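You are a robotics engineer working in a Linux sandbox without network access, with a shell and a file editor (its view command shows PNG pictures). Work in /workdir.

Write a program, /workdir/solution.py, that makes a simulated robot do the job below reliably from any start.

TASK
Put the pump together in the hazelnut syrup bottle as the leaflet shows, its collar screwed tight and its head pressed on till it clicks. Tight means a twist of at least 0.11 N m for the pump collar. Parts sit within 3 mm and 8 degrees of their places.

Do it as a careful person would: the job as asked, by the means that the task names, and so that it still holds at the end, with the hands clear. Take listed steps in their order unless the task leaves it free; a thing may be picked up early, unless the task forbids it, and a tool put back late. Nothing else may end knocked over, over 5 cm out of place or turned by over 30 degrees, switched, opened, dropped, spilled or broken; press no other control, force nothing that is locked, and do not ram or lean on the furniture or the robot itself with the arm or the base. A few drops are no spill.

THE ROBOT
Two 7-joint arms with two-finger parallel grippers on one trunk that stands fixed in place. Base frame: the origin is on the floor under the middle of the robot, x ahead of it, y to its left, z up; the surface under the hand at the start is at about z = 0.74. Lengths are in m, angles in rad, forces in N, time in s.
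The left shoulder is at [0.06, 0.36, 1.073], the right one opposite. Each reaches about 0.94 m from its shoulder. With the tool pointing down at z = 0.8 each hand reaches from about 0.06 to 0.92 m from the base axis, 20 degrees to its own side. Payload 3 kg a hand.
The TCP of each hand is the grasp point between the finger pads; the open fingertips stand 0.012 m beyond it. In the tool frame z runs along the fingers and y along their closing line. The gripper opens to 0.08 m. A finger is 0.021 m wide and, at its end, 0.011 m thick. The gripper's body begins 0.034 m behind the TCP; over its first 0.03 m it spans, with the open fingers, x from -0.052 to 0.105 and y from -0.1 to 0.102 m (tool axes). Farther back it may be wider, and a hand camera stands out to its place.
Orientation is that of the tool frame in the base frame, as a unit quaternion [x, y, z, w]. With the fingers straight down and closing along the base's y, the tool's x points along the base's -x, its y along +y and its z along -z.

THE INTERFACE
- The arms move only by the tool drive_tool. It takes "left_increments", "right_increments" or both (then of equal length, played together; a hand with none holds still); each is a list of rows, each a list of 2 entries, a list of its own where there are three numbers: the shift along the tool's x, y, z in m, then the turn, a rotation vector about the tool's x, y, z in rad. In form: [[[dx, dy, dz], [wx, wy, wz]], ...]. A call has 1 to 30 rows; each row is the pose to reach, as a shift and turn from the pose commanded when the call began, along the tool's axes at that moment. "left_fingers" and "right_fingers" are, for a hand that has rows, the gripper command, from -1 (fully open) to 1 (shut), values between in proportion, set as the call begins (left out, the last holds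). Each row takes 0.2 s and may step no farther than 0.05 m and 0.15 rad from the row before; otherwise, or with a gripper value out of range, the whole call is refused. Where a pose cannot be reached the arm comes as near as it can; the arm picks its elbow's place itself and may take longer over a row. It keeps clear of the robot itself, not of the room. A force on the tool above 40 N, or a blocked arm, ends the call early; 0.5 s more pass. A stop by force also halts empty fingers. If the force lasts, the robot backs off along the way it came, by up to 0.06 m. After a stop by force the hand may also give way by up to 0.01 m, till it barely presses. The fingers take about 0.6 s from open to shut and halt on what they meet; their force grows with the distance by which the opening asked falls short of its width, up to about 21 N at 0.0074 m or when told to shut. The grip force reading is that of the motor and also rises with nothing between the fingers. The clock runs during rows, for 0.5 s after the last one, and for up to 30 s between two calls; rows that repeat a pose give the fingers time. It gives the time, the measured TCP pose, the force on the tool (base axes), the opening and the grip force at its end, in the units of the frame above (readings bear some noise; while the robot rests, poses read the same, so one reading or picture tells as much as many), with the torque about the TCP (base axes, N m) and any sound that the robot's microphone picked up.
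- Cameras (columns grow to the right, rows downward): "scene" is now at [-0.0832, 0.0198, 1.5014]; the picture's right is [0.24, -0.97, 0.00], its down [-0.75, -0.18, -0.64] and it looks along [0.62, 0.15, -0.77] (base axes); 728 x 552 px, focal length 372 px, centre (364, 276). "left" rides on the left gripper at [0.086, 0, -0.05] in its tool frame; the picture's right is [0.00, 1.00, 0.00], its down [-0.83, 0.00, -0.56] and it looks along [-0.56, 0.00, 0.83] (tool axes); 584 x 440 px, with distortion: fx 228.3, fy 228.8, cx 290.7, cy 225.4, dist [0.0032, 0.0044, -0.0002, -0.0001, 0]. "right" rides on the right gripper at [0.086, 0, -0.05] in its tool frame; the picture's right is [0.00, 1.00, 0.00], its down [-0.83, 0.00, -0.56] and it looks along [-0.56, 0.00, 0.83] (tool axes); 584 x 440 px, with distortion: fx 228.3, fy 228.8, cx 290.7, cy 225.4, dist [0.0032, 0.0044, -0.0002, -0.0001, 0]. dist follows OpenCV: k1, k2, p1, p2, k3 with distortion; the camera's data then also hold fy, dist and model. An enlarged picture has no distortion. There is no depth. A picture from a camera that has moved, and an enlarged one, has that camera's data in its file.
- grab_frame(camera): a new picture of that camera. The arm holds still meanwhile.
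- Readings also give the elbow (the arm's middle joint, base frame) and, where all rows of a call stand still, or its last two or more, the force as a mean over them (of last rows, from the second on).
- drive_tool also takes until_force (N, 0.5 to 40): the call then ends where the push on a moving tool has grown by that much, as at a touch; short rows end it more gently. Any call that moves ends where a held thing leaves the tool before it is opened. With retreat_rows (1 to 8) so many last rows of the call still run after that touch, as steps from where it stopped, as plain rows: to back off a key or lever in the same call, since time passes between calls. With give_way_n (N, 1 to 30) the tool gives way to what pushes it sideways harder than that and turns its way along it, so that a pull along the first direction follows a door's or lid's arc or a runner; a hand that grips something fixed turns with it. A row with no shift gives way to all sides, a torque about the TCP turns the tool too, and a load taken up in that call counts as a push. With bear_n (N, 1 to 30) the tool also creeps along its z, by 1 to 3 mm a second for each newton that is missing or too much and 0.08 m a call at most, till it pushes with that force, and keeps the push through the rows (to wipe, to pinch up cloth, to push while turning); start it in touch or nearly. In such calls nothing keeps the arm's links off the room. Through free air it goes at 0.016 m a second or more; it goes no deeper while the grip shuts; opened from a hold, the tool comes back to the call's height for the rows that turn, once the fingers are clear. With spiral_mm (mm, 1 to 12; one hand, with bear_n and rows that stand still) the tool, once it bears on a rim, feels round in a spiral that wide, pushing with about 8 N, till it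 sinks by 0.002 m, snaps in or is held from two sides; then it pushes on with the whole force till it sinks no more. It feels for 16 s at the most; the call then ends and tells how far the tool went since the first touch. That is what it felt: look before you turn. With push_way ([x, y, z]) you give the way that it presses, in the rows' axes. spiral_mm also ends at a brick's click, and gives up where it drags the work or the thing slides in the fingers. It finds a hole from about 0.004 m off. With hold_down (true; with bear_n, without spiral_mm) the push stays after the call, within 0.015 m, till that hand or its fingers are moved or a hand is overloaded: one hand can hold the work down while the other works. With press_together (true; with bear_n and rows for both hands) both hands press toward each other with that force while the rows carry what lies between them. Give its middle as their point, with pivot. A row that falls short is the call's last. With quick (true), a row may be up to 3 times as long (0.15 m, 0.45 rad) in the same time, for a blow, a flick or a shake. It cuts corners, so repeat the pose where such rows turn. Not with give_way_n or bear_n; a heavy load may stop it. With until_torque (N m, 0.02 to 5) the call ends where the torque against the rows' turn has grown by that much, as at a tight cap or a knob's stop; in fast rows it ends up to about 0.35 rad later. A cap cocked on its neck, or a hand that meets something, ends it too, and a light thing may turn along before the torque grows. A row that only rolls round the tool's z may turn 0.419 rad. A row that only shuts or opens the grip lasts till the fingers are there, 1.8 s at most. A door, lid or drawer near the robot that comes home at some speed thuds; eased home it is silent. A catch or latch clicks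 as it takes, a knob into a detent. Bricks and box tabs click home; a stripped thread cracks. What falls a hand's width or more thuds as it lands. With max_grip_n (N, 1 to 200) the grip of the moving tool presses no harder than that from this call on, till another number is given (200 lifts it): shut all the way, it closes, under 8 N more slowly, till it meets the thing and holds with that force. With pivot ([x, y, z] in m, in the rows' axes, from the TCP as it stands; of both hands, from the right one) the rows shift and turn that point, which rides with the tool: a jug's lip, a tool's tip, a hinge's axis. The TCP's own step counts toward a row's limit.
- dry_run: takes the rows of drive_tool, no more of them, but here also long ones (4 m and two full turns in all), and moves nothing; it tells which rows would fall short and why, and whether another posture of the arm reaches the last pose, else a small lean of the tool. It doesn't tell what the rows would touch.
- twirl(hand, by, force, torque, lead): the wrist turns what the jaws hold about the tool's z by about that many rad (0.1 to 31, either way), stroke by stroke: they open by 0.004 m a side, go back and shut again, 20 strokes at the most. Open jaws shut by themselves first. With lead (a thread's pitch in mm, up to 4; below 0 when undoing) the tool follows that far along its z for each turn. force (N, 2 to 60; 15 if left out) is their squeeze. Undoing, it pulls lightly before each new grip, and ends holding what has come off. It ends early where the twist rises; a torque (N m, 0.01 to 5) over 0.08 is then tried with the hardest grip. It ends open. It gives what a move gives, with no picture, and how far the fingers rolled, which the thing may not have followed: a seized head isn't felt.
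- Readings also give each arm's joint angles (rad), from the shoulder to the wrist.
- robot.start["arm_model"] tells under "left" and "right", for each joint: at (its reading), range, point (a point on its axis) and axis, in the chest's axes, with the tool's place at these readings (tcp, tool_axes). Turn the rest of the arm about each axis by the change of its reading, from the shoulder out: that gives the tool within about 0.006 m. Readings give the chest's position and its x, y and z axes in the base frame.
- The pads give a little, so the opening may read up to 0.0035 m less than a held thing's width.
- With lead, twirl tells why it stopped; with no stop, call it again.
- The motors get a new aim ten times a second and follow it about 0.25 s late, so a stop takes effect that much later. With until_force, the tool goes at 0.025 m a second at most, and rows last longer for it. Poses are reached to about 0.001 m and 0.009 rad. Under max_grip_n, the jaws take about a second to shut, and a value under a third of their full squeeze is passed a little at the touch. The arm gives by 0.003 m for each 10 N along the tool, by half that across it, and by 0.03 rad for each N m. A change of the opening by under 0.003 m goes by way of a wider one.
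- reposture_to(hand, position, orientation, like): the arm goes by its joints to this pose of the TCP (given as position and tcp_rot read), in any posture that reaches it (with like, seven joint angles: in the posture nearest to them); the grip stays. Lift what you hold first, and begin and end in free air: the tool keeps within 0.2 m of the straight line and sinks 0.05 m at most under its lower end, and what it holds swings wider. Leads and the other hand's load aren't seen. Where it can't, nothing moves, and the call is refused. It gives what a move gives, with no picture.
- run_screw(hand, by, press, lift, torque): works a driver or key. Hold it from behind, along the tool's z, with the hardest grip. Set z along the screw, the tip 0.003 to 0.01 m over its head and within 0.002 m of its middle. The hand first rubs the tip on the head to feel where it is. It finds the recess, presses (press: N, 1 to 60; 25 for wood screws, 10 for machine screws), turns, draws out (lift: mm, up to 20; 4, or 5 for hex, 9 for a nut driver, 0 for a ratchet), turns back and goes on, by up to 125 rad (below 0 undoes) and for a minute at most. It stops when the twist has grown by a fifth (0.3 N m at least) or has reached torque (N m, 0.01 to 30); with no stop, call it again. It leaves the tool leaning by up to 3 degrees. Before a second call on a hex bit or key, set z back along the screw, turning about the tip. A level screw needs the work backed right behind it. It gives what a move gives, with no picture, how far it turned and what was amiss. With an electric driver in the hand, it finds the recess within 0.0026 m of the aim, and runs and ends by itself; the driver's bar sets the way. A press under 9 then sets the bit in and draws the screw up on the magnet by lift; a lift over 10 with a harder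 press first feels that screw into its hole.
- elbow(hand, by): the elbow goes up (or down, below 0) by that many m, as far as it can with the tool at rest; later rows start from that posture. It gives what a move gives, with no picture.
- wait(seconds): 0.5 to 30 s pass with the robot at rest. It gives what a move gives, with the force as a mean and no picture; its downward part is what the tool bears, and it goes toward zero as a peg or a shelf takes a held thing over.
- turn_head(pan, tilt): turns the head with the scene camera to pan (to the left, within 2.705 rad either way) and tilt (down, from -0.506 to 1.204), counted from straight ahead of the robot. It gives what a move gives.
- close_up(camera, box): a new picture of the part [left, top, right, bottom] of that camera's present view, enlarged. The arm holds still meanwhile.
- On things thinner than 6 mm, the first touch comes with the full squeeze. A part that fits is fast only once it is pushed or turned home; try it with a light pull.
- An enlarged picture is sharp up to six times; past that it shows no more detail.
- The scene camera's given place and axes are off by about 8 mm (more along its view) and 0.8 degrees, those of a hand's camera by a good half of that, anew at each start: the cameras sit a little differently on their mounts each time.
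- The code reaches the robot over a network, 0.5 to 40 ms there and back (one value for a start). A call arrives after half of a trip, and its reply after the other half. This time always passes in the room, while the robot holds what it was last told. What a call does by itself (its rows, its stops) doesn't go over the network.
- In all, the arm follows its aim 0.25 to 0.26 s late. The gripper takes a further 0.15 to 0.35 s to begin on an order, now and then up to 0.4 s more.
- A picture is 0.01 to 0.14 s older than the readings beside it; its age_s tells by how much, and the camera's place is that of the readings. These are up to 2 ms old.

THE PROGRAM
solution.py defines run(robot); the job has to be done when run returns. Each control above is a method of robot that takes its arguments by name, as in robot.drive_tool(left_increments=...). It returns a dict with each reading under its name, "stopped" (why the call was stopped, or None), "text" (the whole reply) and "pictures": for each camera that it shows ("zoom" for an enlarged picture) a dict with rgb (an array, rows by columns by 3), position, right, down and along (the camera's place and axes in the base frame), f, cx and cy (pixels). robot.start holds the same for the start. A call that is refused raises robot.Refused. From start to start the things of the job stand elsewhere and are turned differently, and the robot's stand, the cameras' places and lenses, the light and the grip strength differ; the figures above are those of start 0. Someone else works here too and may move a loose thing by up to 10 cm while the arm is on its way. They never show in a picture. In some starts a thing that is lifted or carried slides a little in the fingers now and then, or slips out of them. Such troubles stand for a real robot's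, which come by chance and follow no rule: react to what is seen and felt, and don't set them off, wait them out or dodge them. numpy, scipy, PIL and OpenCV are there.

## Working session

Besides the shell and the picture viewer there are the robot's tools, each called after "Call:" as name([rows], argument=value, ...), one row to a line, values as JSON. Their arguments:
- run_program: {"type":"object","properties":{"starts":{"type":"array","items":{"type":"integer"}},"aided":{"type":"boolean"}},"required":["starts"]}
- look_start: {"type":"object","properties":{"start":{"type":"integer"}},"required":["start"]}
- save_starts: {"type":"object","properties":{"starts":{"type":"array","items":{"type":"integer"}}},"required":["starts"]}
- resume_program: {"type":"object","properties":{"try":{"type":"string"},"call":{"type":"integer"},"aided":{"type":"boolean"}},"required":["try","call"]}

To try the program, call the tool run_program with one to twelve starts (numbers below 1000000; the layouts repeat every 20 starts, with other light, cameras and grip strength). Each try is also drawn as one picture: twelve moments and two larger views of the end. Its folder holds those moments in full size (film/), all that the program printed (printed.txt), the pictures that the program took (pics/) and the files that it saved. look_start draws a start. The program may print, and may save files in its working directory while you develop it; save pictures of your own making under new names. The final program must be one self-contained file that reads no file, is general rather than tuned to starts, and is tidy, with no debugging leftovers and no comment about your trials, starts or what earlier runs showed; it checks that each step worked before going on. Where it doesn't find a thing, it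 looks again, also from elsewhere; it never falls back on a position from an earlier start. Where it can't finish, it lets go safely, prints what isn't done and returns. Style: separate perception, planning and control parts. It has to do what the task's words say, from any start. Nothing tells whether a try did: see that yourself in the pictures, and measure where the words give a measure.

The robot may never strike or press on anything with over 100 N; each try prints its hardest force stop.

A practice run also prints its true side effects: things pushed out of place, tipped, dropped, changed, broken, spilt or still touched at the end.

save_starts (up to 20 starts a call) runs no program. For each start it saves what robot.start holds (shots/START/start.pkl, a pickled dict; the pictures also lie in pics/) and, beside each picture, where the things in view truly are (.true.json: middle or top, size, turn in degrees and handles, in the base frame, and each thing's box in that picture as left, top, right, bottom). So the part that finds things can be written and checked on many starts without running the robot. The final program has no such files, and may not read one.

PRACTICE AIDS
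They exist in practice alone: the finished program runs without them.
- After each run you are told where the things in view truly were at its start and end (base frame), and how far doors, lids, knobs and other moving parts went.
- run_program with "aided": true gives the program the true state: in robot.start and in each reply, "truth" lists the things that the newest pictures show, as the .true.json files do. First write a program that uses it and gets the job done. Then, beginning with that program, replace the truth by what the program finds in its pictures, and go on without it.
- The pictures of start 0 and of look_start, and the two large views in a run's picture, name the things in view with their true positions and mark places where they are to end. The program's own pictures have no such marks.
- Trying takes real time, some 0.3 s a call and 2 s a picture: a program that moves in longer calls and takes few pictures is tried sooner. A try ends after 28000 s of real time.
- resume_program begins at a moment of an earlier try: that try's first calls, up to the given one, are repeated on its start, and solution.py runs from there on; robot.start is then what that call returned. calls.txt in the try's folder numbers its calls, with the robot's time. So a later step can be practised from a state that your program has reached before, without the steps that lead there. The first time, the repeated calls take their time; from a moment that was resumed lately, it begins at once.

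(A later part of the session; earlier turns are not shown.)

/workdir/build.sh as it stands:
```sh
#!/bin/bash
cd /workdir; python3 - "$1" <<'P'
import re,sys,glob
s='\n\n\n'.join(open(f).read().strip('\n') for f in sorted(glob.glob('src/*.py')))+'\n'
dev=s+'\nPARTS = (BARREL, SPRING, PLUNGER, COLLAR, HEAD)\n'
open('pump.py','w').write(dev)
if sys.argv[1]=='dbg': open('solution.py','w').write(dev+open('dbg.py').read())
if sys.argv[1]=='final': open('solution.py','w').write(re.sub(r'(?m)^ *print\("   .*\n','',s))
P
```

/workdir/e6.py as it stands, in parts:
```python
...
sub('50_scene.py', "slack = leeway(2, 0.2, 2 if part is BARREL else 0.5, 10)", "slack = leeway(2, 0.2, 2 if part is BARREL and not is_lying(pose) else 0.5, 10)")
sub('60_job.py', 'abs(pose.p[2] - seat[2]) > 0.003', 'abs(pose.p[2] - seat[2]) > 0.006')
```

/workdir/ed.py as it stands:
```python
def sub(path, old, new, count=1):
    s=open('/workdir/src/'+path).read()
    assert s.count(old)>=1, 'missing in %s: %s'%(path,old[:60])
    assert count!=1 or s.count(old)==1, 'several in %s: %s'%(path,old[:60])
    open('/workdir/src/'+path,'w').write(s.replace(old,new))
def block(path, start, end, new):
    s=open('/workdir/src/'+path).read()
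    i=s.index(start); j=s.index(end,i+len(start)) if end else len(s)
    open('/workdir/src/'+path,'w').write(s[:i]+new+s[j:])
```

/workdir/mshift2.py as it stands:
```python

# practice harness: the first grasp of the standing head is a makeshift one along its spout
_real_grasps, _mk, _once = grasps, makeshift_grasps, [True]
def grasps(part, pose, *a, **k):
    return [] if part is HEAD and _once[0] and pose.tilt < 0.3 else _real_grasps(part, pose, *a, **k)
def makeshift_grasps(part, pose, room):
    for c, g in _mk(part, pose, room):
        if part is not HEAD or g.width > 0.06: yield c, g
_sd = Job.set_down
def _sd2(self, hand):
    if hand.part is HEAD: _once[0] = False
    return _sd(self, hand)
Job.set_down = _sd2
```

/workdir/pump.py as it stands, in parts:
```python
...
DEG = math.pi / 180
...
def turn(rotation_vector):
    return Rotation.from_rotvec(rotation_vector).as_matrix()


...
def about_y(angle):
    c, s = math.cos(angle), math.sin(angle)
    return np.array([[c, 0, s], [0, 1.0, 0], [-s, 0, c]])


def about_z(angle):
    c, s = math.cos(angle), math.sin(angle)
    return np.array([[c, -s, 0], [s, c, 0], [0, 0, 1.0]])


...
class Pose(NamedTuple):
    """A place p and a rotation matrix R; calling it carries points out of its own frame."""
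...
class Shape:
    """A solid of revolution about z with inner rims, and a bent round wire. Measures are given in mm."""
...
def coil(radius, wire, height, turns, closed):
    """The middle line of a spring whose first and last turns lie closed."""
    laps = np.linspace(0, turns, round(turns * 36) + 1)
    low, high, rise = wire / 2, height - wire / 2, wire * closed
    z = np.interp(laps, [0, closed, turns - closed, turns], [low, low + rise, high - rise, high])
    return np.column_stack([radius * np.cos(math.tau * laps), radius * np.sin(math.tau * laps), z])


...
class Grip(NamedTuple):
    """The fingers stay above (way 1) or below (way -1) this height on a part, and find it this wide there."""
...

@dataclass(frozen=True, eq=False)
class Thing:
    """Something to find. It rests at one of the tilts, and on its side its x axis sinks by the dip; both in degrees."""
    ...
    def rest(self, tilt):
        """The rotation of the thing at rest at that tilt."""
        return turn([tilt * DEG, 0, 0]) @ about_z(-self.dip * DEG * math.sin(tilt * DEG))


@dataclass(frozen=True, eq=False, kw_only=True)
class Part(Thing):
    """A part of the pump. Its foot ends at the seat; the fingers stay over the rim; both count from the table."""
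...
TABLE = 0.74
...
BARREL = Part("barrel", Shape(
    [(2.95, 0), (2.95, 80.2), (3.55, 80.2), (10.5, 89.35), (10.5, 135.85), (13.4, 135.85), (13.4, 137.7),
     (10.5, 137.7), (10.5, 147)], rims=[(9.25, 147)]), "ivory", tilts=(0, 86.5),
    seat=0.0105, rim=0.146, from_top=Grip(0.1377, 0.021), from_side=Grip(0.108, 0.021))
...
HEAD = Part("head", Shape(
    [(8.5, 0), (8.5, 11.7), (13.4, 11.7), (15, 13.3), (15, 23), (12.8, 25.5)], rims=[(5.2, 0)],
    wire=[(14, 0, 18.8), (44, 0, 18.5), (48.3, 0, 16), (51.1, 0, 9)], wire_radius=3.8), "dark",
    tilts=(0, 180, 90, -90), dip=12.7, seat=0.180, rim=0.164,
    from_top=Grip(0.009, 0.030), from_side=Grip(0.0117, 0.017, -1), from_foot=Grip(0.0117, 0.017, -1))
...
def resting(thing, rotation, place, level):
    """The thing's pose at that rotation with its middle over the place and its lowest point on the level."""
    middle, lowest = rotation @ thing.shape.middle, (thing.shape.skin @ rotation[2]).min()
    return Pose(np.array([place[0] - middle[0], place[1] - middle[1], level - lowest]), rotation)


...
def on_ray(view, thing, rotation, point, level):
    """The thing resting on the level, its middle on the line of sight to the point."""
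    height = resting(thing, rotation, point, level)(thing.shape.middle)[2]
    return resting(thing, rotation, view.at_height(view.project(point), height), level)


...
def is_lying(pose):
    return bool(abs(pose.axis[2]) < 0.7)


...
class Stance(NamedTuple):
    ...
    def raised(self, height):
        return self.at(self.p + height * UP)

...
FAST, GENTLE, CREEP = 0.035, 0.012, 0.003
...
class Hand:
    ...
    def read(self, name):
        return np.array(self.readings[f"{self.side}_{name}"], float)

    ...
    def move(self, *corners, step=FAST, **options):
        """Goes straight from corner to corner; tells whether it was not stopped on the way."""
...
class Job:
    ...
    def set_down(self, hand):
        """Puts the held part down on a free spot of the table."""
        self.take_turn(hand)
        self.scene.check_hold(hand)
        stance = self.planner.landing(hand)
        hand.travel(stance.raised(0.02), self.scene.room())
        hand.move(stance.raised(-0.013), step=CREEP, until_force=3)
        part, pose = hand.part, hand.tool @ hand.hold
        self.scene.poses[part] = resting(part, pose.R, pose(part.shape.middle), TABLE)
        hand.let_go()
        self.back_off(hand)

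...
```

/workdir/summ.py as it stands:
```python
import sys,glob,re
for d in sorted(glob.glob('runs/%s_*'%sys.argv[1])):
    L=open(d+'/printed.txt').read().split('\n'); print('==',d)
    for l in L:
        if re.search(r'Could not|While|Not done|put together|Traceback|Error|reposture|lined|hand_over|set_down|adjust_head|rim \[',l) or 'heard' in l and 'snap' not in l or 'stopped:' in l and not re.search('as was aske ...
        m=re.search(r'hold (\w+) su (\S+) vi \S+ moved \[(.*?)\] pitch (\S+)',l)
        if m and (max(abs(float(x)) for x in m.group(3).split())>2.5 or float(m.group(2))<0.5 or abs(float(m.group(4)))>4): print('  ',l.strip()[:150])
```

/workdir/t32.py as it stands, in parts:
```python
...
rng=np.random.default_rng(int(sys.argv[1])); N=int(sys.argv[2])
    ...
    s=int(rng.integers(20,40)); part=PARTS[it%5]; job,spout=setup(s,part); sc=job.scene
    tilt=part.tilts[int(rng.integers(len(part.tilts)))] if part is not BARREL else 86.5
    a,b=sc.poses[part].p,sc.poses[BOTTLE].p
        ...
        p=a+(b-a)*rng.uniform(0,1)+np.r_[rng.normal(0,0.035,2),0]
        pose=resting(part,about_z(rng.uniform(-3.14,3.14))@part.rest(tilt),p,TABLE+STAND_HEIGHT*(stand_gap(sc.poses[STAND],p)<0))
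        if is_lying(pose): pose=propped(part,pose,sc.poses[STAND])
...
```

```bash
cd /workdir; python3 summ.py 049; grep -n -B12 -A12 -E "40 N|above|too hard|force on the tool (passed|exceeded)" runs/049_start240/printed.txt | cut -c1-190 | head -60; grep -n "track head" runs/049_start{240,28,33}/printed.txt | cut -c1-190
```

```text
== runs/049_start240
   rim [0.75 0.22 1.15]
   rim [-0.02 -0.28  0.95]
   rim [-0.05  0.16  0.75]
   rim [0.11 0.06 1.05]
   rim [-0.25 -0.64  0.95]
   rim [-0.05 -0.24  0.95]
   [344 t=440 real=806] set_down ['left']
   [345] hold head su 0.92 vi 0.59 moved [-5.12  0.17 -3.37] pitch 8.7 w 28.4 err [ -7.7 -25.2   1.5] tilt 9.0/8 true [0.733, 0.253, 0.823] dyaw -86.3
   [347] stopped: stopped in row 11 (left hand): the force on the tool passed its limit at 40 N (the reading
   Could not press on the head yet: the head had to be moved to a free spot first
   [397] hold head su 0.91 vi 0.82 moved [ 3.36  0.14 -1.02] pitch 10.5 w 28.1 err [0.2 0.3 0.4] tilt 10.8/11 true [0.427, -0.02, 0.974] dyaw 0.6
   lined [-0.2  -1.18  0.  ] -0.5710696984584522 1.5534536918233584
   The pump is put together.
== runs/049_start28
   [317 t=396 real=735] set_down ['left']
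   [318] hold head su 0.71 vi 0.91 moved [ 1.48  0.97 -3.03] pitch -7.2 w 28.9 err [ 5.5 -3.4  0.8] tilt 7.6/8 true [0.405, 0.134, 0.822] dyaw 19.0
   Could not press on the head yet: the head had to be moved to a free spot first
   lined [-2.08 -1.55  0.  ] -0.5874009004617596 5.3018979907417645
   [391 t=492 real=907] adjust_head ['right', '', '', '', '']
   lined [-1.48 -0.96  0.  ] -1.4611677348306154 3.139681368822551
   The pump is put together.
== runs/049_start33
   [107] stopped: stopped in row 1 (right hand): the held thing left the tool; the commanded pose is now the
   <travel failed> right [ 0.38 -0.    0.96] [0.  0.8 0. ] joints [ 0.28  0.12  0.13  2.65 -0.04  0.38  0.45] the right hand was stopped: stopped in row 
   Could not put in the spring yet: the right hand was stopped: stopped in row 1 (right hand): the held thing left the tool; the commanded pose is now th
   Could not put in the spring yet: the spring is not where it was
   [191] ['heard: thud, thud']
   [191] stopped: stopped in row 10 (right hand): the held thing left the tool; the commanded pose is now th
   <travel failed> right [ 0.38 -0.    0.96] [-17.25   0.     0.  ] joints [ 0.33 -0.02  0.18  2.46  0.01  0.69  0.8 ] the right hand was stopped: stoppe
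   Could not put in the spring yet: the right hand was stopped: stopped in row 10 (right hand): the held thing left the tool; the commanded pose is now t
   [327] hold collar su 0.92 vi 0.78 moved [-0.47 -0.02  5.01] pitch 0.1 w 27.6 err [-0.1  0.   0. ] tilt 0.3/0 true [0.375, -0.006, 0.976]
   rim [-0.56  0.67 -2.9 ]
   [451 t=645 real=1154] set_down ['left']
   [452] hold head su 0.20 vi 0.83 moved [ 0.16  0.15 -0.64] pitch -0.8 w 65.5 err [ 0.5 18.4 -0.2] tilt 0.6/1 true [0.637, 0.002, 0.824] dyaw -3.0
   Could not press on the head yet: the head had to be moved to a free spot first
   lined [ 0.49 -0.16  0.  ] 1.4475837990131422 2.624729658125657
   The pump is put together.
118-    [326] track bottle su 0.85 vi 0.55 moved [ 1.27  1.   -0.02] err [0.2 0.3 0.7] tilt 0.1/0 true [0.442, -0.025, 0.812] yaw -103.0 collar [[0.442, -0.025, 0.887], 138.0]
119-   label 166.50000000000003
120-    [328] track bottle su 0.86 vi 0.55 moved [-0.09  0.43 -0.07] err [-0.2  0.1  0.7] tilt 0.1/0 true [0.442, -0.025, 0.812] yaw -103.0 collar [[0.442, -0.025, 0.887], 138.0]
121-   label 166.50000000000003
122-Done: find the label
123-  <state 328>
124-  [328 t=414 real=770] grasp ['head', 'left', '']
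125-     -> left p [706.04 250.91 755.66] yaw -13 lean 0 open 77 margin -1000
126-    [333] track head su 0.73 vi 1.00 moved [ 0.49  0.16 -0.13] err [ 0.1 -0.4 -0.5] tilt 0.2/0 true [0.711, 0.25, 0.753] dyaw 0.2
127-    [336] track head su 0.92 vi 1.00 moved [ 0.47 -0.16  0.11] err [ 1.2 -0.4 -0.6] tilt 0.6/0 true [0.711, 0.25, 0.753] dyaw 1.8
128-  [344 t=440 real=806] set_down ['left']
129-    [345] hold head su 0.92 vi 0.59 moved [-5.12  0.17 -3.37] pitch 8.7 w 28.4 err [ -7.7 -25.2   1.5] tilt 9.0/8 true [0.733, 0.253, 0.823] dyaw -86.3
130:      [347] stopped: stopped in row 11 (left hand): the force on the tool passed its limit at 40 N (the reading
131-Could not press on the head yet: the head had to be moved to a free spot first
132-  <state 350>
133-  [350 t=455 real=824] recover []
134-    [359] track drying stand su 0.82 vi 1.00 moved [-0.54  0.86  0.28] err [-1.3 -0.3  6.3] tilt 0.1/0 true [0.597, 0.232, 0.773]
135-    [360] track bottle su 0.90 vi 0.56 moved [-1.16 -0.64 -0.1 ] err [-1.3 -0.2  0.6] tilt 0.3/0 true [0.442, -0.025, 0.812] yaw -103.0 collar [[0.442, -0.025, 0.887], 138.0]
136-    [361] track head su 0.30 vi 1.00 moved [3.34 1.01 0.  ] err [ -8.6 -24.4   1.7] tilt 0.2/11 true [0.598, 0.014, 0.751] dyaw -83.6
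137-    [362] track head su 0.33 vi 1.00 moved [2.84 2.02 0.02] err [-11.2 -24.4   1.6] tilt 0.6/11 true [0.598, 0.014, 0.751] dyaw -90.5
138-    [364] identify head near [585.  10.] credit 0.38 err [ 0.7 -0.4  1.6] tilt 0.4/11 true [0.598, 0.014, 0.751] dyaw -3.1
139-    [366] identify head near [585.   0.] credit 0.35 err [ 3.1 -3.6 -1.7] tilt 66.0/11 true [0.598, 0.014, 0.751] dyaw 4.5
140-    [368] identify head near [365. 360.] credit 0.16 err [-226.9  328.5    1.6] tilt 0.2/11 true [0.598, 0.014, 0.751] dyaw -109.8
141-    [370] identify head near [ 300. -105.] credit 0.00 
142-    [372] identify head near [ 365. -215.] credit 0.18 err [-226.9 -230.4    1.7] tilt 0.1/11 true [0.598, 0.014, 0.751] dyaw -108.8
runs/049_start240/printed.txt:126:    [333] track head su 0.73 vi 1.00 moved [ 0.49  0.16 -0.13] err [ 0.1 -0.4 -0.5] tilt 0.2/0 true [0.711, 0.25, 0.753] dyaw 0.2
runs/049_start240/printed.txt:127:    [336] track head su 0.92 vi 1.00 moved [ 0.47 -0.16  0.11] err [ 1.2 -0.4 -0.6] tilt 0.6/0 true [0.711, 0.25, 0.753] dyaw 1.8
runs/049_start240/printed.txt:136:    [361] track head su 0.30 vi 1.00 moved [3.34 1.01 0.  ] err [ -8.6 -24.4   1.7] tilt 0.2/11 true [0.598, 0.014, 0.751] dyaw -83.6
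runs/049_start240/printed.txt:137:    [362] track head su 0.33 vi 1.00 moved [2.84 2.02 0.02] err [-11.2 -24.4   1.6] tilt 0.6/11 true [0.598, 0.014, 0.751] dyaw -90.5
runs/049_start240/printed.txt:147:    [380] track head su 0.70 vi 1.00 moved [ 0.95 -0.16  0.  ] err [1.3 0.5 1.6] tilt 0.5/11 true [0.598, 0.014, 0.751] dyaw 0.1
runs/049_start240/printed.txt:148:    [383] track head su 0.64 vi 1.00 moved [ 0.54 -0.23 -0.06] err [1.8 0.6 1.4] tilt 0.8/11 true [0.598, 0.014, 0.751] dyaw 1.1
runs/049_start240/printed.txt:161:    [416] track head su 0.86 vi 1.00 moved [-0.52 -0.41 -0.91] err [ 1.   1.8 -0.9] tilt 3.1/2 true [0.423, -0.021, 0.933] dyaw 0.5
runs/049_start240/printed.txt:162:    [416] track head su 0.66 vi 1.00 moved [ 0.52 -0.6   1.11] err [0.2 1.5 0.7] tilt 0.6/2 true [0.423, -0.021, 0.933] dyaw -1.8
runs/049_start240/printed.txt:163:    [416] track head su 0.85 vi 1.00 moved [-0.32 -0.42 -0.33] err [0.2 1.9 0.7] tilt 1.9/2 true [0.423, -0.021, 0.933] dyaw 1.0
runs/049_start240/printed.txt:174:    [427] track head su 0.77 vi 1.00 moved [-0.42 -1.    0.1 ] err [ 1.9  0.2 -1. ] tilt 1.6/2 true [0.423, -0.021, 0.933] dyaw 1.6
runs/049_start240/printed.txt:175:    [427] track head su 0.71 vi 1.00 moved [-0.37 -1.06 -0.94] err [ 5.7  0.6 -1. ] tilt 1.6/2 true [0.423, -0.021, 0.933] dyaw 12.7
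runs/049_start240/printed.txt:176:    [427] track head su 0.73 vi 1.00 moved [-0.32 -1.05 -0.93] err [ 1.   0.3 -1.2] tilt 1.5/2 true [0.423, -0.021, 0.933] dyaw -1.1
runs/049_start28/printed.txt:106:    [303] track head su 0.88 vi 1.00 moved [-0.   -0.35 -0.13] err [ 0.4  0.1 -0.5] tilt 0.3/0 true [0.422, 0.142, 0.753] dyaw -0.3
runs/049_start28/printed.txt:107:    [306] track head su 0.81 vi 1.00 moved [ 0.62  0.21 -0.39] err [ 1.   0.4 -1. ] tilt 0.4/0 true [0.422, 0.142, 0.753] dyaw 0.1
runs/049_start28/printed.txt:116:    [334] track head su 0.53 vi 1.00 moved [ 0.18  1.37 -0.1 ] err [ 1.8 -3.4 -0.8] tilt 2.5/0 true [0.411, -0.002, 0.753] dyaw 11.1
runs/049_start28/printed.txt:117:    [335] track head su 0.47 vi 1.00 moved [-0.27  0.6  -0.04] err [ 0.8 -3.5 -0.8] tilt 2.7/0 true [0.411, -0.002, 0.753] dyaw 8.5
runs/049_start28/printed.txt:122:    [343] track head su 0.92 vi 1.00 moved [ 0.33  0.14 -0.19] err [-0.  -0.4 -0.6] tilt 0.3/0 true [0.411, -0.002, 0.753] dyaw -0.6
runs/049_start28/printed.txt:123:    [346] track head su 0.82 vi 1.00 moved [ 1.32  0.14 -0.01] err [ 1.4 -0.2 -0.5] tilt 0.9/0 true [0.411, -0.002, 0.753] dyaw -0.6
runs/049_start28/printed.txt:136:    [381] track head su 0.87 vi 1.00 moved [-0.44  0.01  1.45] err [ 0.4 -0.2 -0.5] tilt 1.9/4 true [0.522, -0.13, 0.932] dyaw -0.2
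runs/049_start28/printed.txt:137:    [381] track head su 0.88 vi 1.00 moved [0.45 0.17 0.18] err [ 0.7 -0.3 -0.8] tilt 2.4/4 true [0.522, -0.13, 0.932] dyaw -0.0
runs/049_start28/printed.txt:138:    [381] track head su 0.67 vi 1.00 moved [ 0.13 -0.05 -0.51] err [ 3.3 22.8 -0.3] tilt 2.0/4 true [0.522, -0.13, 0.932] dyaw -73.2
runs/049_start28/printed.txt:149:    [391] track head su 0.87 vi 1.00 moved [ 0.96 -0.58  1.35] err [ 1.   0.9 -0.1] tilt 5.3/4 true [0.522, -0.13, 0.932] dyaw -0.4
runs/049_start28/printed.txt:150:    [391] track head su 0.73 vi 1.00 moved [ 0.97 -0.52  1.27] err [ 2.3  1.  -0.4] tilt 5.6/4 true [0.522, -0.13, 0.932] dyaw -3.8
runs/049_start28/printed.txt:151:    [391] track head su 0.87 vi 1.00 moved [ 0.94 -0.58  1.31] err [ 1.   0.9 -0.2] tilt 5.3/4 true [0.522, -0.13, 0.932] dyaw -0.4
runs/049_start28/printed.txt:158:    [410] track head su 0.94 vi 1.00 moved [-0.31  0.19  0.86] err [ 1.   0.4 -0.4] tilt 3.1/3 true [0.522, -0.131, 0.932] dyaw 0.5
runs/049_start28/printed.txt:159:    [410] track head su 0.82 vi 1.00 moved [-0.12  0.24  1.32] err [ 1.5  0.5 -1.2] tilt 3.6/3 true [0.522, -0.131, 0.932] dyaw 0.6
runs/049_start28/printed.txt:160:    [410] track head su 0.66 vi 1.00 moved [-0.63 -1.02  2.29] err [1.  4.9 0.4] tilt 1.8/3 true [0.522, -0.131, 0.932] dyaw -12.7
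runs/049_start33/printed.txt:39:    [123] track head su 0.76 vi 1.00 moved [-0.42  0.4  -0.1 ] err [ 0.5 -1.2 -1.1] tilt 1.4/0 true [0.637, 0.001, 0.753] dyaw -2.7
runs/049_start33/printed.txt:54:    [154] track head su 0.73 vi 1.00 moved [-0.49  0.27 -0.1 ] err [ 0.5 -1.3 -1.1] tilt 1.4/0 true [0.637, 0.001, 0.753] dyaw -2.7
runs/049_start33/printed.txt:77:    [205] track head su 0.74 vi 1.00 moved [-0.37  0.14 -0.09] err [ 0.6 -1.5 -1.1] tilt 1.4/0 true [0.637, 0.001, 0.753] dyaw -2.8
runs/049_start33/printed.txt:168:    [437] track head su 0.77 vi 1.00 moved [-1.33  1.1  -0.21] err [-0.5 -0.5 -1.1] tilt 1.3/0 true [0.637, 0.001, 0.753] dyaw -1.4
runs/049_start33/printed.txt:169:    [440] track head su 0.94 vi 1.00 moved [ 1.26 -0.3   0.34] err [ 1.1 -0.5 -0.4] tilt 0.4/0 true [0.637, 0.001, 0.753] dyaw -2.5
runs/049_start33/printed.txt:178:    [468] track head su 0.13 vi 1.00 moved [-2.64 -4.48  0.02] err [10.   8.5 -0.3] tilt 0.0/0 true [0.577, -0.168, 0.753] dyaw -8.6
runs/049_start33/printed.txt:179:    [469] track head su 0.11 vi 1.00 moved [-3.54 -4.24 -0.01] err [ 8.9  8.9 -0.3] tilt 0.2/0 true [0.577, -0.168, 0.753] dyaw -7.7
runs/049_start33/printed.txt:184:    [477] track head su 0.85 vi 1.00 moved [-0.01  0.85 -0.21] err [ 0.4 -0.3 -0.9] tilt 0.6/0 true [0.577, -0.168, 0.753] dyaw -0.6
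runs/049_start33/printed.txt:185:    [480] track head su 0.86 vi 1.00 moved [0.85 0.57 0.09] err [ 1.3 -0.1 -0.7] tilt 0.5/0 true [0.577, -0.168, 0.753] dyaw -0.7
runs/049_start33/printed.txt:197:    [515] track head su 0.84 vi 1.00 moved [-0.27  0.98 -0.85] err [ 1.3  0.9 -0.9] tilt 1.5/1 true [0.374, 0.015, 0.934] dyaw -0.3
runs/049_start33/printed.txt:198:    [515] track head su 0.64 vi 1.00 moved [-0.22  0.99  0.12] err [-32.8 -18.1  -1.5] tilt 1.5/1 true [0.374, 0.015, 0.934] dyaw 179.3
runs/049_start33/printed.txt:199:    [515] track head su 0.64 vi 1.00 moved [-0.22  0.99  0.12] err [-32.8 -18.1  -1.5] tilt 1.5/1 true [0.374, 0.015, 0.934] dyaw 179.3
runs/049_start33/printed.txt:210:    [526] track head su 0.85 vi 1.00 moved [-1.84  0.62  3.01] err [ 0.1  0.6 -0.8] tilt 2.6/1 true [0.374, 0.015, 0.934] dyaw -0.4
runs/049_start33/printed.txt:211:    [526] track head su 0.84 vi 1.00 moved [-1.29  0.54  2.09] err [ 0.2  0.7 -0.9] tilt 2.3/1 true [0.374, 0.015, 0.934] dyaw -0.8
runs/049_start33/printed.txt:212:    [526] track head su 0.68 vi 1.00 moved [-1.3   0.99  2.42] err [-1.3  0.2 -0.3] tilt 1.8/1 true [0.374, 0.015, 0.934] dyaw 3.1
```

```bash
cd /workdir; sed -n 1,221p src/25_find.py; grep -n "tilts\|\.rest(\|\.dip" src/*.py
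```

```text
# ======================================================================================
# Perception: finding things on the table
# ======================================================================================

CELL = 0.005
CELLS_X, CELLS_Y = np.arange(0.15, 1.05, CELL), np.arange(-0.5, 0.5, CELL)
WORK_AREA = np.array([[0.22, -0.42], [0.88, 0.42]])


def table_colour(view):
    """The logarithm of the table's colour in this picture."""
    if view.whole is not None:
        pixels = lattice(*(np.arange(8, size - 8, 12) for size in view.size))
        there = sample(view.whole.smooth, view.whole.project(view.at_height(pixels, TABLE)))
        return table_colour(view.whole) + np.median(np.log((sample(view.smooth, pixels) + 4) / (there + 4)), 0)
    spots = lattice(np.arange(0.38, 0.72, 0.01), np.arange(-0.28, 0.38, 0.01), TABLE)
    spots = spots[view.sees(spots)]
    samples = sample(view.smooth, view.project(spots)) if len(spots) > 30 else view.smooth[::8, ::8].reshape(-1, 3)
    samples = np.log(samples + 4)
    colour = np.median(samples, 0)
    for _ in range(4):
        weights = np.exp(-((samples - colour) ** 2).sum(1) / 0.25 ** 2) + 1e-9
        colour = weights @ samples / weights.sum()
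    return colour


def tones(view):
    """How much each pixel looks like each kind of thing, judged against the table."""
    colour = (np.log(view.smooth + 4) - table_colour(view)).astype(np.float32)
    bright, warm = colour.mean(2), colour[..., 0] - colour[..., 2]
    patch = 0.003 * view.scale(view.at_height(view.size / 2, TABLE))
    dx, dy = (cv2.Sobel(bright, -1, *order) / 8 for order in ((1, 0), (0, 1)))
    xx, yy, xy = (blur(a * b, patch) for a, b in ((dx, dx), (dy, dy), (dx, dy)))
    crossing = np.sqrt(np.maximum((xx + yy) / 2 - np.hypot((xx - yy) / 2, xy), 0))
    busy = blur(ramp(np.hypot(dx, dy), 0.015, 0.05), patch)
    return {"pale": ramp(bright, 0.15, 0.35) * ramp(-warm, -0.3, -0.2),
            "amber": ramp(warm, 0.22, 0.38) * ramp(-bright, -0.2, 0),
            "ivory": ramp(warm, 0.07, 0.14) * ramp(-warm, -0.32, -0.24) * ramp(bright, -0.3, -0.1),
            "blue": ramp(-warm, 0.25, 0.55),
            "dark": ramp(-bright, 0.25, 0.55) * ramp(-np.abs(warm), -0.25, -0.12),
            "wiry": busy * ramp(crossing, 0.006, 0.025) * ramp(-blur(bright, patch), -0.35, -0.15)}


def fine_detail(view, size):
    """Which pixels lie on lines about so many pixels wide."""
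    grey = np.log(view.rgb.mean(2) + 25)
    return ramp(np.abs(blur(grey, size / 3) - blur(grey, size)), 0.04, 0.08)


def pattern(thing):
    """Points of the thing that should show its tone, and points round it that should not."""
    if thing is LEAFLET:
        inner = lattice([0.01, 0.03, 0.06], np.linspace(-0.2, 0.2, 11), 0)
        inner[:, 2] = inner[:, 0] * math.tan(60 * DEG)
        return inner, np.vstack([lattice(-0.012, np.linspace(-0.2, 0.2, 11), 0),
                                 lattice([0.0, 0.01, 0.02], [-0.22, 0.22], 0)])
    if thing is STAND:
        along = np.linspace(-0.02, 0.176, 9)
        return (lattice(along, [-0.029, 0.029], STAND_HEIGHT),
                np.vstack([lattice(along, [-0.046, 0.046], STAND_HEIGHT),
                           lattice([-0.037, 0.193], span(0.03, 0.015), STAND_HEIGHT)]))
    if thing is BOTTLE:
        return np.vstack([0.018 * RING[::3] + z * UP for z in (0.01, 0.05, 0.095, 0.115)]), 0.05 * RING
    inner, outer = (0.004, 0.024) if thing is SPRING else (0.007, 0.032)
    return inner * RING[::2] + 0.014 * UP, outer * RING + 0.014 * UP


def sweep(layers, inner, outer, yaws, outer_weight):
    """Scores each table cell for the pattern; layers are (view, tone, mask). Gives the best score and its yaw."""
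    planes, border = {}, 50
    for z in np.unique(np.r_[inner[:, 2], outer[:, 2]]):
        points, plane = lattice(CELLS_X, CELLS_Y, TABLE + z), 0
        for view, tone, mask in layers:
            pixels = view.project(points)
            seen = view.sees(points) * sample(mask, pixels)
            plane = plane + np.column_stack([sample(tone, pixels) * seen, seen])
        plane = plane.reshape(len(CELLS_X), len(CELLS_Y), 2).astype(np.float32)
        planes[z] = np.pad(plane, ((border, border), (border, border), (0, 0)))

    def mean(points):
        total = sum(planes[z][i:i + len(CELLS_X), j:j + len(CELLS_Y)]
                    for (i, j), z in zip(np.rint(points[:, :2] / CELL).astype(int) + border, points[:, 2]))
        return total[..., 0] / np.maximum(total[..., 1], 0.6 * len(points))

    scores = np.array([mean(inner @ about_z(yaw).T) - outer_weight * mean(outer @ about_z(yaw).T) for yaw in yaws])
    return scores.max(0), np.asarray(yaws)[scores.argmax(0)]


def clear_of(view, known):
    """A mask of the pixels that none of the known things, given with their poses, covers."""
    mask = np.ones(view.rgb.shape[:2], np.float32)
    for thing, pose in known.items():
        points = thing.shape.skin
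        if thing is STAND:
            continue
        if thing is BARREL:
            points = points[points[:, 2] > 0.08]
        pixels = np.clip(view.project(pose(points)), -5000, 5000).astype(np.int32)
        hull = cv2.convexHull(pixels)
        cv2.fillConvexPoly(mask, hull, 0)
        cv2.polylines(mask, [hull], True, 0, max(1, round(0.008 * view.scale(pose.p))))
    return mask


def seeds(thing, views, known, count):
    """The likeliest places of the thing in the views, best first, as (score, pose on the table)."""
    layers = [(view, view.tones[thing.tone], clear_of(view, known)) for view in views]
    yaws = {LEAFLET: span(30 * DEG, 2 * DEG), STAND: span(90 * DEG, 3 * DEG) - math.pi / 2}.get(thing, [0.0])
    small = isinstance(thing, Part)
    score, yaw = sweep(layers, *pattern(thing), yaws, 1.5 if small else 1.0)
    places = lattice(CELLS_X, CELLS_Y, TABLE).reshape(*score.shape, 3)
    if thing is LEAFLET:
        score[np.abs(places[..., 1]) > 0.35] = -1
    else:
        score[((places[..., :2] < WORK_AREA[0]) | (places[..., :2] > WORK_AREA[1])).any(-1)] = -1
    found = []
    while len(found) < count and score.max() > 0.02:
        cell = np.unravel_index(score.argmax(), score.shape)
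        found.append((float(score[cell]), Pose(places[cell], about_z(yaw[cell]))))
        score[np.linalg.norm(places - places[cell], axis=-1) < 0.028] = -1
    return found


def resting(thing, rotation, place, level):
    """The thing's pose at that rotation with its middle over the place and its lowest point on the level."""
    middle, lowest = rotation @ thing.shape.middle, (thing.shape.skin @ rotation[2]).min()
    return Pose(np.array([place[0] - middle[0], place[1] - middle[1], level - lowest]), rotation)


def stand_gap(stand, points):
    """How far the points lie outside the stand's plate; below zero inside."""
    low, high = STAND.shape.wire[:, :2].min(0), STAND.shape.wire[:, :2].max(0)
    local = stand.local(points)[..., :2]
    return np.maximum(low - local, local - high).max(-1)


def propped(thing, pose, stand):
    """The lying thing, tipped and raised the way that it comes to rest across the stand's edge or pegs."""
    pivot, across, rests = pose(thing.shape.middle), unit(np.cross(UP, pose.axis)), []
    for angle in span(24 * DEG, DEG):
        tipped = moved(pose, pivot, np.r_[0, 0, 0, angle * across])
        points = tipped(thing.shape.skin)
        x, y, _ = stand.local(points).T
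        pegs = [height * (np.hypot(x - place, y) < radius) for place, radius, height in STAND_PEGS]
        lift = (TABLE + np.max([STAND_HEIGHT * (stand_gap(stand, points) < 0), *pegs], 0) - points[:, 2]).max()
        rests.append((lift, Pose(tipped.p + lift * UP, tipped.R)))
    return min(rests, key=lambda rest: rest[0])[1]


def on_ray(view, thing, rotation, point, level):
    """The thing resting on the level, its middle on the line of sight to the point."""
    height = resting(thing, rotation, point, level)(thing.shape.middle)[2]
    return resting(thing, rotation, view.at_height(view.project(point), height), level)


def supported(view, thing, pose, known):
    """The poses that look like this one in the view and rest on the table, on the stand's plate or across its edge."""
    for level, side in ((TABLE, 1), (TABLE + STAND_HEIGHT, -1)):
        candidate = on_ray(view, thing, pose.R, pose(thing.shape.middle), level)
        gap = stand_gap(known[STAND], candidate(thing.shape.middle)) if STAND in known else 1.0
        if side * gap > -0.003:
            yield candidate
            if STAND in known and is_lying(pose):
                rest = propped(thing, candidate, known[STAND])
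                if abs(rest.tilt - candidate.tilt) > 3 * DEG:
                    yield on_ray(view, thing, rest.R, pose(thing.shape.middle), rest(thing.shape.skin)[:, 2].min())


def screens_of(known, thing):
    return [(other.shape, pose) for other, pose in known.items() if other is not thing and other is not LEAFLET]


def is_lying(pose):
    return bool(abs(pose.axis[2]) < 0.7)


def spun(thing, pose):
    """The pose, and for the spring also its other turns about its own axis, which are hard to tell apart."""
    return [pose @ Pose(np.zeros(3), about_z(k * math.tau / 6)) for k in range(6 if thing is SPRING else 1)]


def track(view, thing, pose, screens, reach, slack=leeway(2, 0.2, 0.5, 5), rises=0):
    """Fits the thing to the view, within the reach of where it is expected to rest and at one of the rises."""
    step = max(0.4 * MM, reach / 8)
    yaws = span(9 * DEG, 3 * DEG) if thing is HEAD or is_lying(pose) else span(4 * DEG, DEG) if thing is STAND else 0
    changes = lattice(span(reach, step), span(reach, step), rises, 0, 0, yaws)
    starts = scan(view, thing.shape, spun(thing, pose), changes, 0.8 * step, 2, screens=screens)
    reaches = (max(1.2, 1.5 * step / MM), 0.8, 0.5, 0.4)
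    return max((fit([view], thing.shape, start, slack, reaches, screens) for _, start in starts),
               key=lambda match: match.support, default=Match(pose, 0.0, 0.0))


def credit(view, thing, match):
    """How well the match explains the picture, by its outline and its tone."""
    core = match.pose(thing.shape.core)
    tone = sample(view.tones[thing.tone], view.project(core))[view.sees(core)]
    return match.support * math.sqrt(tone.mean() if len(tone) else 0)


def identify(views, thing, point, known):
    """The best pose of the thing at rest near the point as the first view sees it, and its credit in all views."""
    view, screens, verdicts = views[0], screens_of(known, thing), [(0.0, None)]
    shifts = lattice(span(0.02, 2 * MM), span(0.02, 2 * MM), 0, 0, 0, 0)
    for tilt in thing.tilts:
        count = 24 if thing is HEAD or tilt % 180 else 1
        rotations = [about_z(k * math.tau / count) @ thing.rest(tilt) for k in range(count)]
        starts = [on_ray(view, thing, rotation, point, TABLE) for rotation in rotations]
        for _, rough in scan(view, thing.shape, starts, shifts, 1.3 * MM, 2, view.tones[thing.tone], screens):
            for start in supported(view, thing, rough, known):
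                first = track(view, thing, start, screens, 3 * MM)
                if credit(view, thing, first) < 0.5 * max(verdict[0] for verdict in verdicts):
                    continue
                matches = [first] + [track(other, thing, first.pose, screens, 4 * MM) for other in views[1:]]
                shown = np.array([match.visible for match in matches]) ** 2
                credits = [credit(each, thing, match) for each, match in zip(views, matches)]
                best = matches[np.argmax(credits * shown)]
                verdicts.append((float(shown @ credits / max(shown.sum(), 0.5)), best.pose))
    return max(verdicts, key=lambda verdict: verdict[0])


src/10_models.py:130:    """Something to find. It rests at one of the tilts, and on its side its x axis sinks by the dip; both in degrees."""
src/10_models.py:134:    tilts: tuple = (0,)
src/10_models.py:139:        return turn([tilt * DEG, 0, 0]) @ about_z(-self.dip * DEG * math.sin(tilt * DEG))
src/10_models.py:172:     (10.5, 137.7), (10.5, 147)], rims=[(9.25, 147)]), "ivory", tilts=(0, 86.5),
src/10_models.py:174:SPRING = Part("spring", Shape(wire=coil(6.75, 1.4, 36.1, 11, 0.8), wire_radius=0.7), "wiry", tilts=(0, 90),
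src/10_models.py:177:    [(6.65, 0), (7.8, 1.15), (7.8, 13.8), (7, 14), (4.9, 14), (4.9, 52.3), (3.65, 54)]), "blue", tilts=(0, 94.3),
src/10_models.py:181:    rims=[(5.7, 33.3), (15.3, 0)]), "dark", tilts=(0, 180, 90), seat=0.131, rim=0.146,
src/10_models.py:186:    tilts=(0, 180, 90, -90), dip=12.7, seat=0.180, rim=0.164,
src/25_find.py:205:    for tilt in thing.tilts:
src/25_find.py:207:        rotations = [about_z(k * math.tau / count) @ thing.rest(tilt) for k in range(count)]
```

```bash
cd /workdir; python3 - <<'P'
from ed import *
block('10_models.py','@dataclass(frozen=True, eq=False)\nclass Thing','@dataclass(frozen=True, eq=False, kw_only=True)','''def rest(tilt, dip=0.0):
    """The rotation of a thing at rest, tilted about its x axis, which sinks by the dip; both in degrees."""
    return about_y(dip * DEG) @ turn([tilt * DEG, 0, 0])


@dataclass(frozen=True, eq=False)
class Thing:
    """Something to find, with the rotations at which it can rest."""
    name: str
    shape: Shape
    tone: str
    rests: tuple = (rest(0),)


''')
sub('10_models.py','tilts=(0, 86.5)','rests=(rest(0), rest(86.5))')
sub('10_models.py','''"wiry", tilts=(0, 90),
              seat=0.103''','''"wiry",
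              rests=(rest(0), rest(90)),
              seat=0.103''')
sub('10_models.py','''"blue", tilts=(0, 94.3),
    seat''','''"blue",
    rests=(rest(0), rest(94.3)),
    seat''')
sub('10_models.py','tilts=(0, 180, 90), seat','rests=(rest(0), rest(180), rest(90)), seat')
sub('10_models.py','tilts=(0, 180, 90, -90), dip=12.7, seat','rests=(rest(0), rest(0, 11), rest(180), rest(90, 12.7), rest(-90, 12.7)), seat')
sub('25_find.py','''    for tilt in thing.tilts:
        count = 24 if thing is HEAD or tilt % 180 else 1
        rotations = [about_z(k * math.tau / count) @ thing.rest(tilt) for k in range(count)]
''','''    for rotation in thing.rests:
        count = 24 if thing is HEAD or is_lying(Pose(point, rotation)) else 1
        rotations = [about_z(k * math.tau / count) @ rotation for k in range(count)]
''')
sub('25_find.py','starts = [on_ray(view, thing, rotation, point, TABLE) for rotation in rotations]','starts = [on_ray(view, thing, each, point, TABLE) for each in rotations]')
sub('60_job.py','hand.move(stance.raised(-0.013), step=CREEP, until_force=3)','hand.move(stance.raised(-0.013), step=0.0015, until_force=3)')
P
grep -n "rests\|rest\b" src/*.py | grep -v '"""' | cut -c1-150; ./build.sh; python3 - <<'P'
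from pump import *
s=HEAD.shape.skin; R=rest(0,11); z=s@R[2]; print(np.sort(z)[:6]*1000, s[z.argmin()]*1000, HEAD.shape.wire[-1]*1000)
print(resting(HEAD,R,np.zeros(3),TABLE)((0.0195,0,0.0127)))
P
grep -ln "tilts\|\.rest(" *.py
```

```text
src/10_models.py:57:            nearest = np.maximum(((self.height / 2 * UP - points) * rays).sum(1) - size, 0)
src/10_models.py:58:            steps = nearest[:, None] + np.r_[np.geomspace(0.8 * MM, 8 * MM, 7), np.linspace(10 * MM, 2 * size, 30)]
src/10_models.py:128:def rest(tilt, dip=0.0):
src/10_models.py:139:    rests: tuple = (rest(0),)
src/10_models.py:172:     (10.5, 137.7), (10.5, 147)], rims=[(9.25, 147)]), "ivory", rests=(rest(0), rest(86.5)),
src/10_models.py:175:              rests=(rest(0), rest(90)),
src/10_models.py:179:    rests=(rest(0), rest(94.3)),
src/10_models.py:183:    rims=[(5.7, 33.3), (15.3, 0)]), "dark", rests=(rest(0), rest(180), rest(90)), seat=0.131, rim=0.146,
src/10_models.py:188:    rests=(rest(0), rest(0, 11), rest(180), rest(90, 12.7), rest(-90, 12.7)), seat=0.180, rim=0.164,
src/25_find.py:140:    pivot, across, rests = pose(thing.shape.middle), unit(np.cross(UP, pose.axis)), []
src/25_find.py:147:        rests.append((lift, Pose(tipped.p + lift * UP, tipped.R)))
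src/25_find.py:148:    return min(rests, key=lambda rest: rest[0])[1]
src/25_find.py:165:                rest = propped(thing, candidate, known[STAND])
src/25_find.py:166:                if abs(rest.tilt - candidate.tilt) > 3 * DEG:
src/25_find.py:167:                    yield on_ray(view, thing, rest.R, pose(thing.shape.middle), rest(thing.shape.skin)[:, 2].min())
src/25_find.py:205:    for rotation in thing.rests:
src/27_scene.py:143:    def check_rest(self, part, views):
src/40_control.py:22:        self.rest = Stance(np.array([0.36, 0.55 * self.sign, 1.15]))
src/40_control.py:63:        nearest = min(near or [self.stance], key=lambda s: length(s.p - tool.p) + length(s.tool.R - tool.R))
src/40_control.py:64:        self.stance = nearest.matching(tool)
src/60_job.py:74:        if length(hand.stance.p - hand.rest.p) > 0.02:
src/60_job.py:75:            hand.travel(hand.rest, self.scene.room())
src/60_job.py:160:        self.scene.check_rest(part, views)
[-1.62187646 -1.40458622 -1.40458622 -0.81093823 -0.81093823 -0.21120347] [8.5 0.  0. ] [50.83458092  0.          9.66354769]
[0.01856081 0.         0.75036777]
e2.py
solution.py
t32.py
t41.py
```

```bash
cd /workdir; python3 - <<'P'
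import re
s=open('src/10_models.py').read()
s=re.sub(r'\brest\(','tilted(',s)
s=s.replace('''"ivory", rests=(tilted(0), tilted(86.5)),''','''"ivory", rests=(tilted(0), tilted(86.5)),''')
s=s.replace('''rests=(tilted(0), tilted(180), tilted(90)), seat=0.131, rim=0.146,
    from_top=Grip(0.020, 0.0292), from_side=Grip(0.020, 0.0292), from_foot=Grip(0.013, 0.0368, -1))''','''rests=(tilted(0), tilted(180), tilted(90)), seat=0.131, rim=0.146,
    from_top=Grip(0.020, 0.0292), from_side=Grip(0.020, 0.0292), from_foot=Grip(0.013, 0.0368, -1))''')
s=s.replace('"""The rotation of a thing at rest, tilted about','"""The rotation of a thing that is tilted about')
s=s.replace('''SPRING = Part("spring", Shape(wire=coil(6.75, 1.4, 36.1, 11, 0.8), wire_radius=0.7), "wiry",
              rests=(tilted(0), tilted(90)),
              seat=0.103,''','''SPRING = Part("spring", Shape(
    wire=coil(6.75, 1.4, 36.1, 11, 0.8), wire_radius=0.7), "wiry", rests=(tilted(0), tilted(90)),
    seat=0.103,''')
open('src/10_models.py','w').write(s)
s=open('t32.py').read()
s=s.replace("tilt=part.tilts[int(rng.integers(len(part.tilts)))] if part is not BARREL else 86.5","rot=part.rests[int(rng.integers(len(part.rests)))] if part is not BARREL else part.rests[1]").replace("part.rest(tilt)","rot")
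open('t32.py','w').write(s)
P
tail -22 src/10_models.py; ./build.sh dbg; awk 'length>120' pump.py | grep -v 'print("   '; cat mshift2.py >> solution.py
```

```text
BARREL = Part("barrel", Shape(
    [(2.95, 0), (2.95, 80.2), (3.55, 80.2), (10.5, 89.35), (10.5, 135.85), (13.4, 135.85), (13.4, 137.7),
     (10.5, 137.7), (10.5, 147)], rims=[(9.25, 147)]), "ivory", rests=(tilted(0), tilted(86.5)),
    seat=0.0105, rim=0.146, from_top=Grip(0.1377, 0.021), from_side=Grip(0.108, 0.021))
SPRING = Part("spring", Shape(
    wire=coil(6.75, 1.4, 36.1, 11, 0.8), wire_radius=0.7), "wiry", rests=(tilted(0), tilted(90)),
    seat=0.103, rim=0.1575, from_top=Grip(0.0205, 0.0149), from_side=Grip(0.0185, 0.0149))
PLUNGER = Part("plunger", Shape(
    [(6.65, 0), (7.8, 1.15), (7.8, 13.8), (7, 14), (4.9, 14), (4.9, 52.3), (3.65, 54)]), "blue",
    rests=(tilted(0), tilted(94.3)),
    seat=0.139, rim=0.1575, from_top=Grip(0.034, 0.0098), from_side=Grip(0.028, 0.0098))
COLLAR = Part("collar", Shape(
    [(18.4, 0), (18.4, 18), (15.9, 20), (14.6, 20), (14.6, 31.1), (13, 33.3)],
    rims=[(5.7, 33.3), (15.3, 0)]), "dark", rests=(tilted(0), tilted(180), tilted(90)), seat=0.131, rim=0.146,
    from_top=Grip(0.020, 0.0292), from_side=Grip(0.020, 0.0292), from_foot=Grip(0.013, 0.0368, -1))
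HEAD = Part("head", Shape(
    [(8.5, 0), (8.5, 11.7), (13.4, 11.7), (15, 13.3), (15, 23), (12.8, 25.5)], rims=[(5.2, 0)],
    wire=[(14, 0, 18.8), (44, 0, 18.5), (48.3, 0, 16), (51.1, 0, 9)], wire_radius=3.8), "dark",
    rests=(tilted(0), tilted(0, 11), tilted(180), tilted(90, 12.7), tilted(-90, 12.7)), seat=0.180, rim=0.164,
    from_top=Grip(0.009, 0.030), from_side=Grip(0.0117, 0.017, -1), from_foot=Grip(0.0117, 0.017, -1))
```

Call:
run_program(starts=[240,24,36], aided=true)

```text
start 240: the program ran to its end; ended at 616 s after 449 calls; force stops 0; side effects: none; picture: runs/050_start240/film.png
truly, at the start (base frame, m): hazelnut syrup bottle middle [0.44, -0.026, 0.812], turned -110.0 degrees; pump barrel middle [0.571, 0.306, 0.825], turned -70.0 degrees; pump spring middle [0.616, -0.034, 0.758], turned 75.0 degrees; pump plunger middle [0.512, 0.003, 0.767], turned -142.0 degrees; pump collar middle [0.439, 0.089, 0.756], turned 132.0 degrees; pump head middle [0.711, 0.25, 0.753], turned 1.0 degrees; drying stand middle [0.597, 0.232, 0.773], turned -70.0 degrees; blue espresso cup middle [0.49, -0.54, 0.771], turned -85.0 degrees; pump leaflet middle [0.864, 0.013, 0.873], turned -92.0 degrees; green espresso cup middle [0.605, -0.535, 0.771], turned -110.0 degrees
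truly, at the end (base frame, m): hazelnut syrup bottle middle [0.44, -0.025, 0.812], turned -110.0 degrees; pump barrel middle [0.44, -0.025, 0.824], turned -49.0 degrees; pump plunger middle [0.44, -0.025, 0.906], turned -133.0 degrees; pump collar middle [0.44, -0.025, 0.887], turned 95.0 degrees; pump head middle [0.422, -0.018, 0.933], turned -111.0 degrees; blue espresso cup middle [0.49, -0.54, 0.771], turned -85.0 degrees; red espresso cup middle [0.48, -0.65, 0.771], turned -78.0 degrees; bean funnel middle [0.58, 0.78, 0.873], turned -90.0 degrees; worn burr middle [0.51, 0.61, 0.752], turned -70.0 degrees
                                                                                                                                                                                                                                                                                                                                                                                                                                                                                                                                                                                                                                                                                                                                                                                                                                                                                                                                                                                                                                                                                                                                                                                                                                                                                                                                                                                                                                                                                                                                                                                                                                                                                                                                                                                                                                               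                                                                                                                                                                                                                                                                                                                                                                                                                                                                                                                                                                                                                                                                                                                                                   .

start 24: the program ran to its end; ended at 966 s after 596 calls; force stops 0; side effects: none; picture: runs/050_start24/film.png
truly, at the start (base frame, m): hazelnut syrup bottle middle [0.455, -0.155, 0.812], turned 175.0 degrees; pump barrel middle [0.53, 0.108, 0.825], turned -90.0 degrees; pump spring middle [0.483, 0.008, 0.758], turned -4.0 degrees; pump plunger middle [0.325, 0.026, 0.767], turned 144.0 degrees; pump collar middle [0.334, -0.096, 0.756], turned 15.0 degrees; pump head middle [0.621, 0.049, 0.753], turned 111.0 degrees; drying stand middle [0.53, 0.03, 0.773], turned -90.0 degrees; pump leaflet middle [0.818, -0.071, 0.873], turned -91.0 degrees; blue espresso cup middle [0.39, -0.69, 0.771], turned -85.0 degrees; green espresso cup middle [0.505, -0.685, 0.771], turned -110.0 degrees
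truly, at the end (base frame, m): hazelnut syrup bottle middle [0.453, -0.159, 0.812], turned -180.0 degrees; pump barrel middle [0.453, -0.16, 0.824], turned -85.0 degrees; pump plunger middle [0.453, -0.16, 0.906], turned 148.0 degrees; pump collar middle [0.453, -0.159, 0.888], turned 29.0 degrees; pump head middle [0.498, -0.044, 0.755], turned 68.0 degrees; bean funnel middle [0.48, 0.63, 0.873], turned -90.0 degrees; worn burr middle [0.41, 0.46, 0.752], turned -70.0 degrees; blue espresso cup middle [0.39, -0.69, 0.771], turned -85.0 degrees; green espresso cup middle [0.505, -0.685, 0.771], turned -110.0 degrees
                                                                                                                                                                                                                                                                                                                                                                                                                                                                                                                                                                                                                                                                                                                                                                                                                                                                                                                                                                                                                                                                                                                                                                                                                                                                                                                                                                                                                                                                                                                                                                                                                                                                                                                                                                                                                                           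                                                                                                                                                                                                                                                                                                                                                                                                                                                                                                                                                                                                                                                                                                                                                       .

start 36: the program ran to its end; ended at 701 s after 515 calls; force stops 0; side effects: none; picture: runs/050_start36/film.png
truly, at the start (base frame, m): hazelnut syrup bottle middle [0.446, -0.13, 0.812], turned 107.0 degrees; pump barrel middle [0.574, 0.067, 0.825], turned -82.0 degrees; pump spring middle [0.523, 0.167, 0.758], turned 176.0 degrees; pump plunger middle [0.508, -0.044, 0.767], turned -127.0 degrees; pump collar middle [0.415, 0.007, 0.756], turned 35.0 degrees; pump head middle [0.658, -0.003, 0.753], turned 102.0 degrees; drying stand middle [0.585, -0.01, 0.773], turned -82.0 degrees; scrap tray middle [0.61, 0.46, 0.754], turned -90.0 degrees; worn burr middle [0.46, 0.46, 0.752], turned -70.0 degrees
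truly, at the end (base frame, m): hazelnut syrup bottle middle [0.443, -0.134, 0.812], turned 111.0 degrees; pump barrel middle [0.443, -0.134, 0.824], turned -83.0 degrees; pump plunger middle [0.443, -0.134, 0.906], turned -122.0 degrees; pump collar middle [0.443, -0.134, 0.888], turned 19.0 degrees; pump head middle [0.461, -0.127, 0.934], turned 109.0 degrees; bean funnel middle [0.53, 0.63, 0.873], turned -90.0 degrees; blue espresso cup middle [0.44, -0.69, 0.771], turned -85.0 degrees; worn burr middle [0.46, 0.46, 0.752], turned -70.0 degrees
                                                                                                                                                                                                                                                                                                                                                                                                                                                                                                                                                                                                                                                                                                                                                                                                                                                                                                                                                                                                                                                                                                                                                                                                                                                                                                                                                                                                                                                                                                                                                                                                                                                                                                                                                                                                                                                                                                                 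                                                                                                                                                                                                                                                                                                                                                                                                                                                                                                                                                                                                                                                                                 .
```

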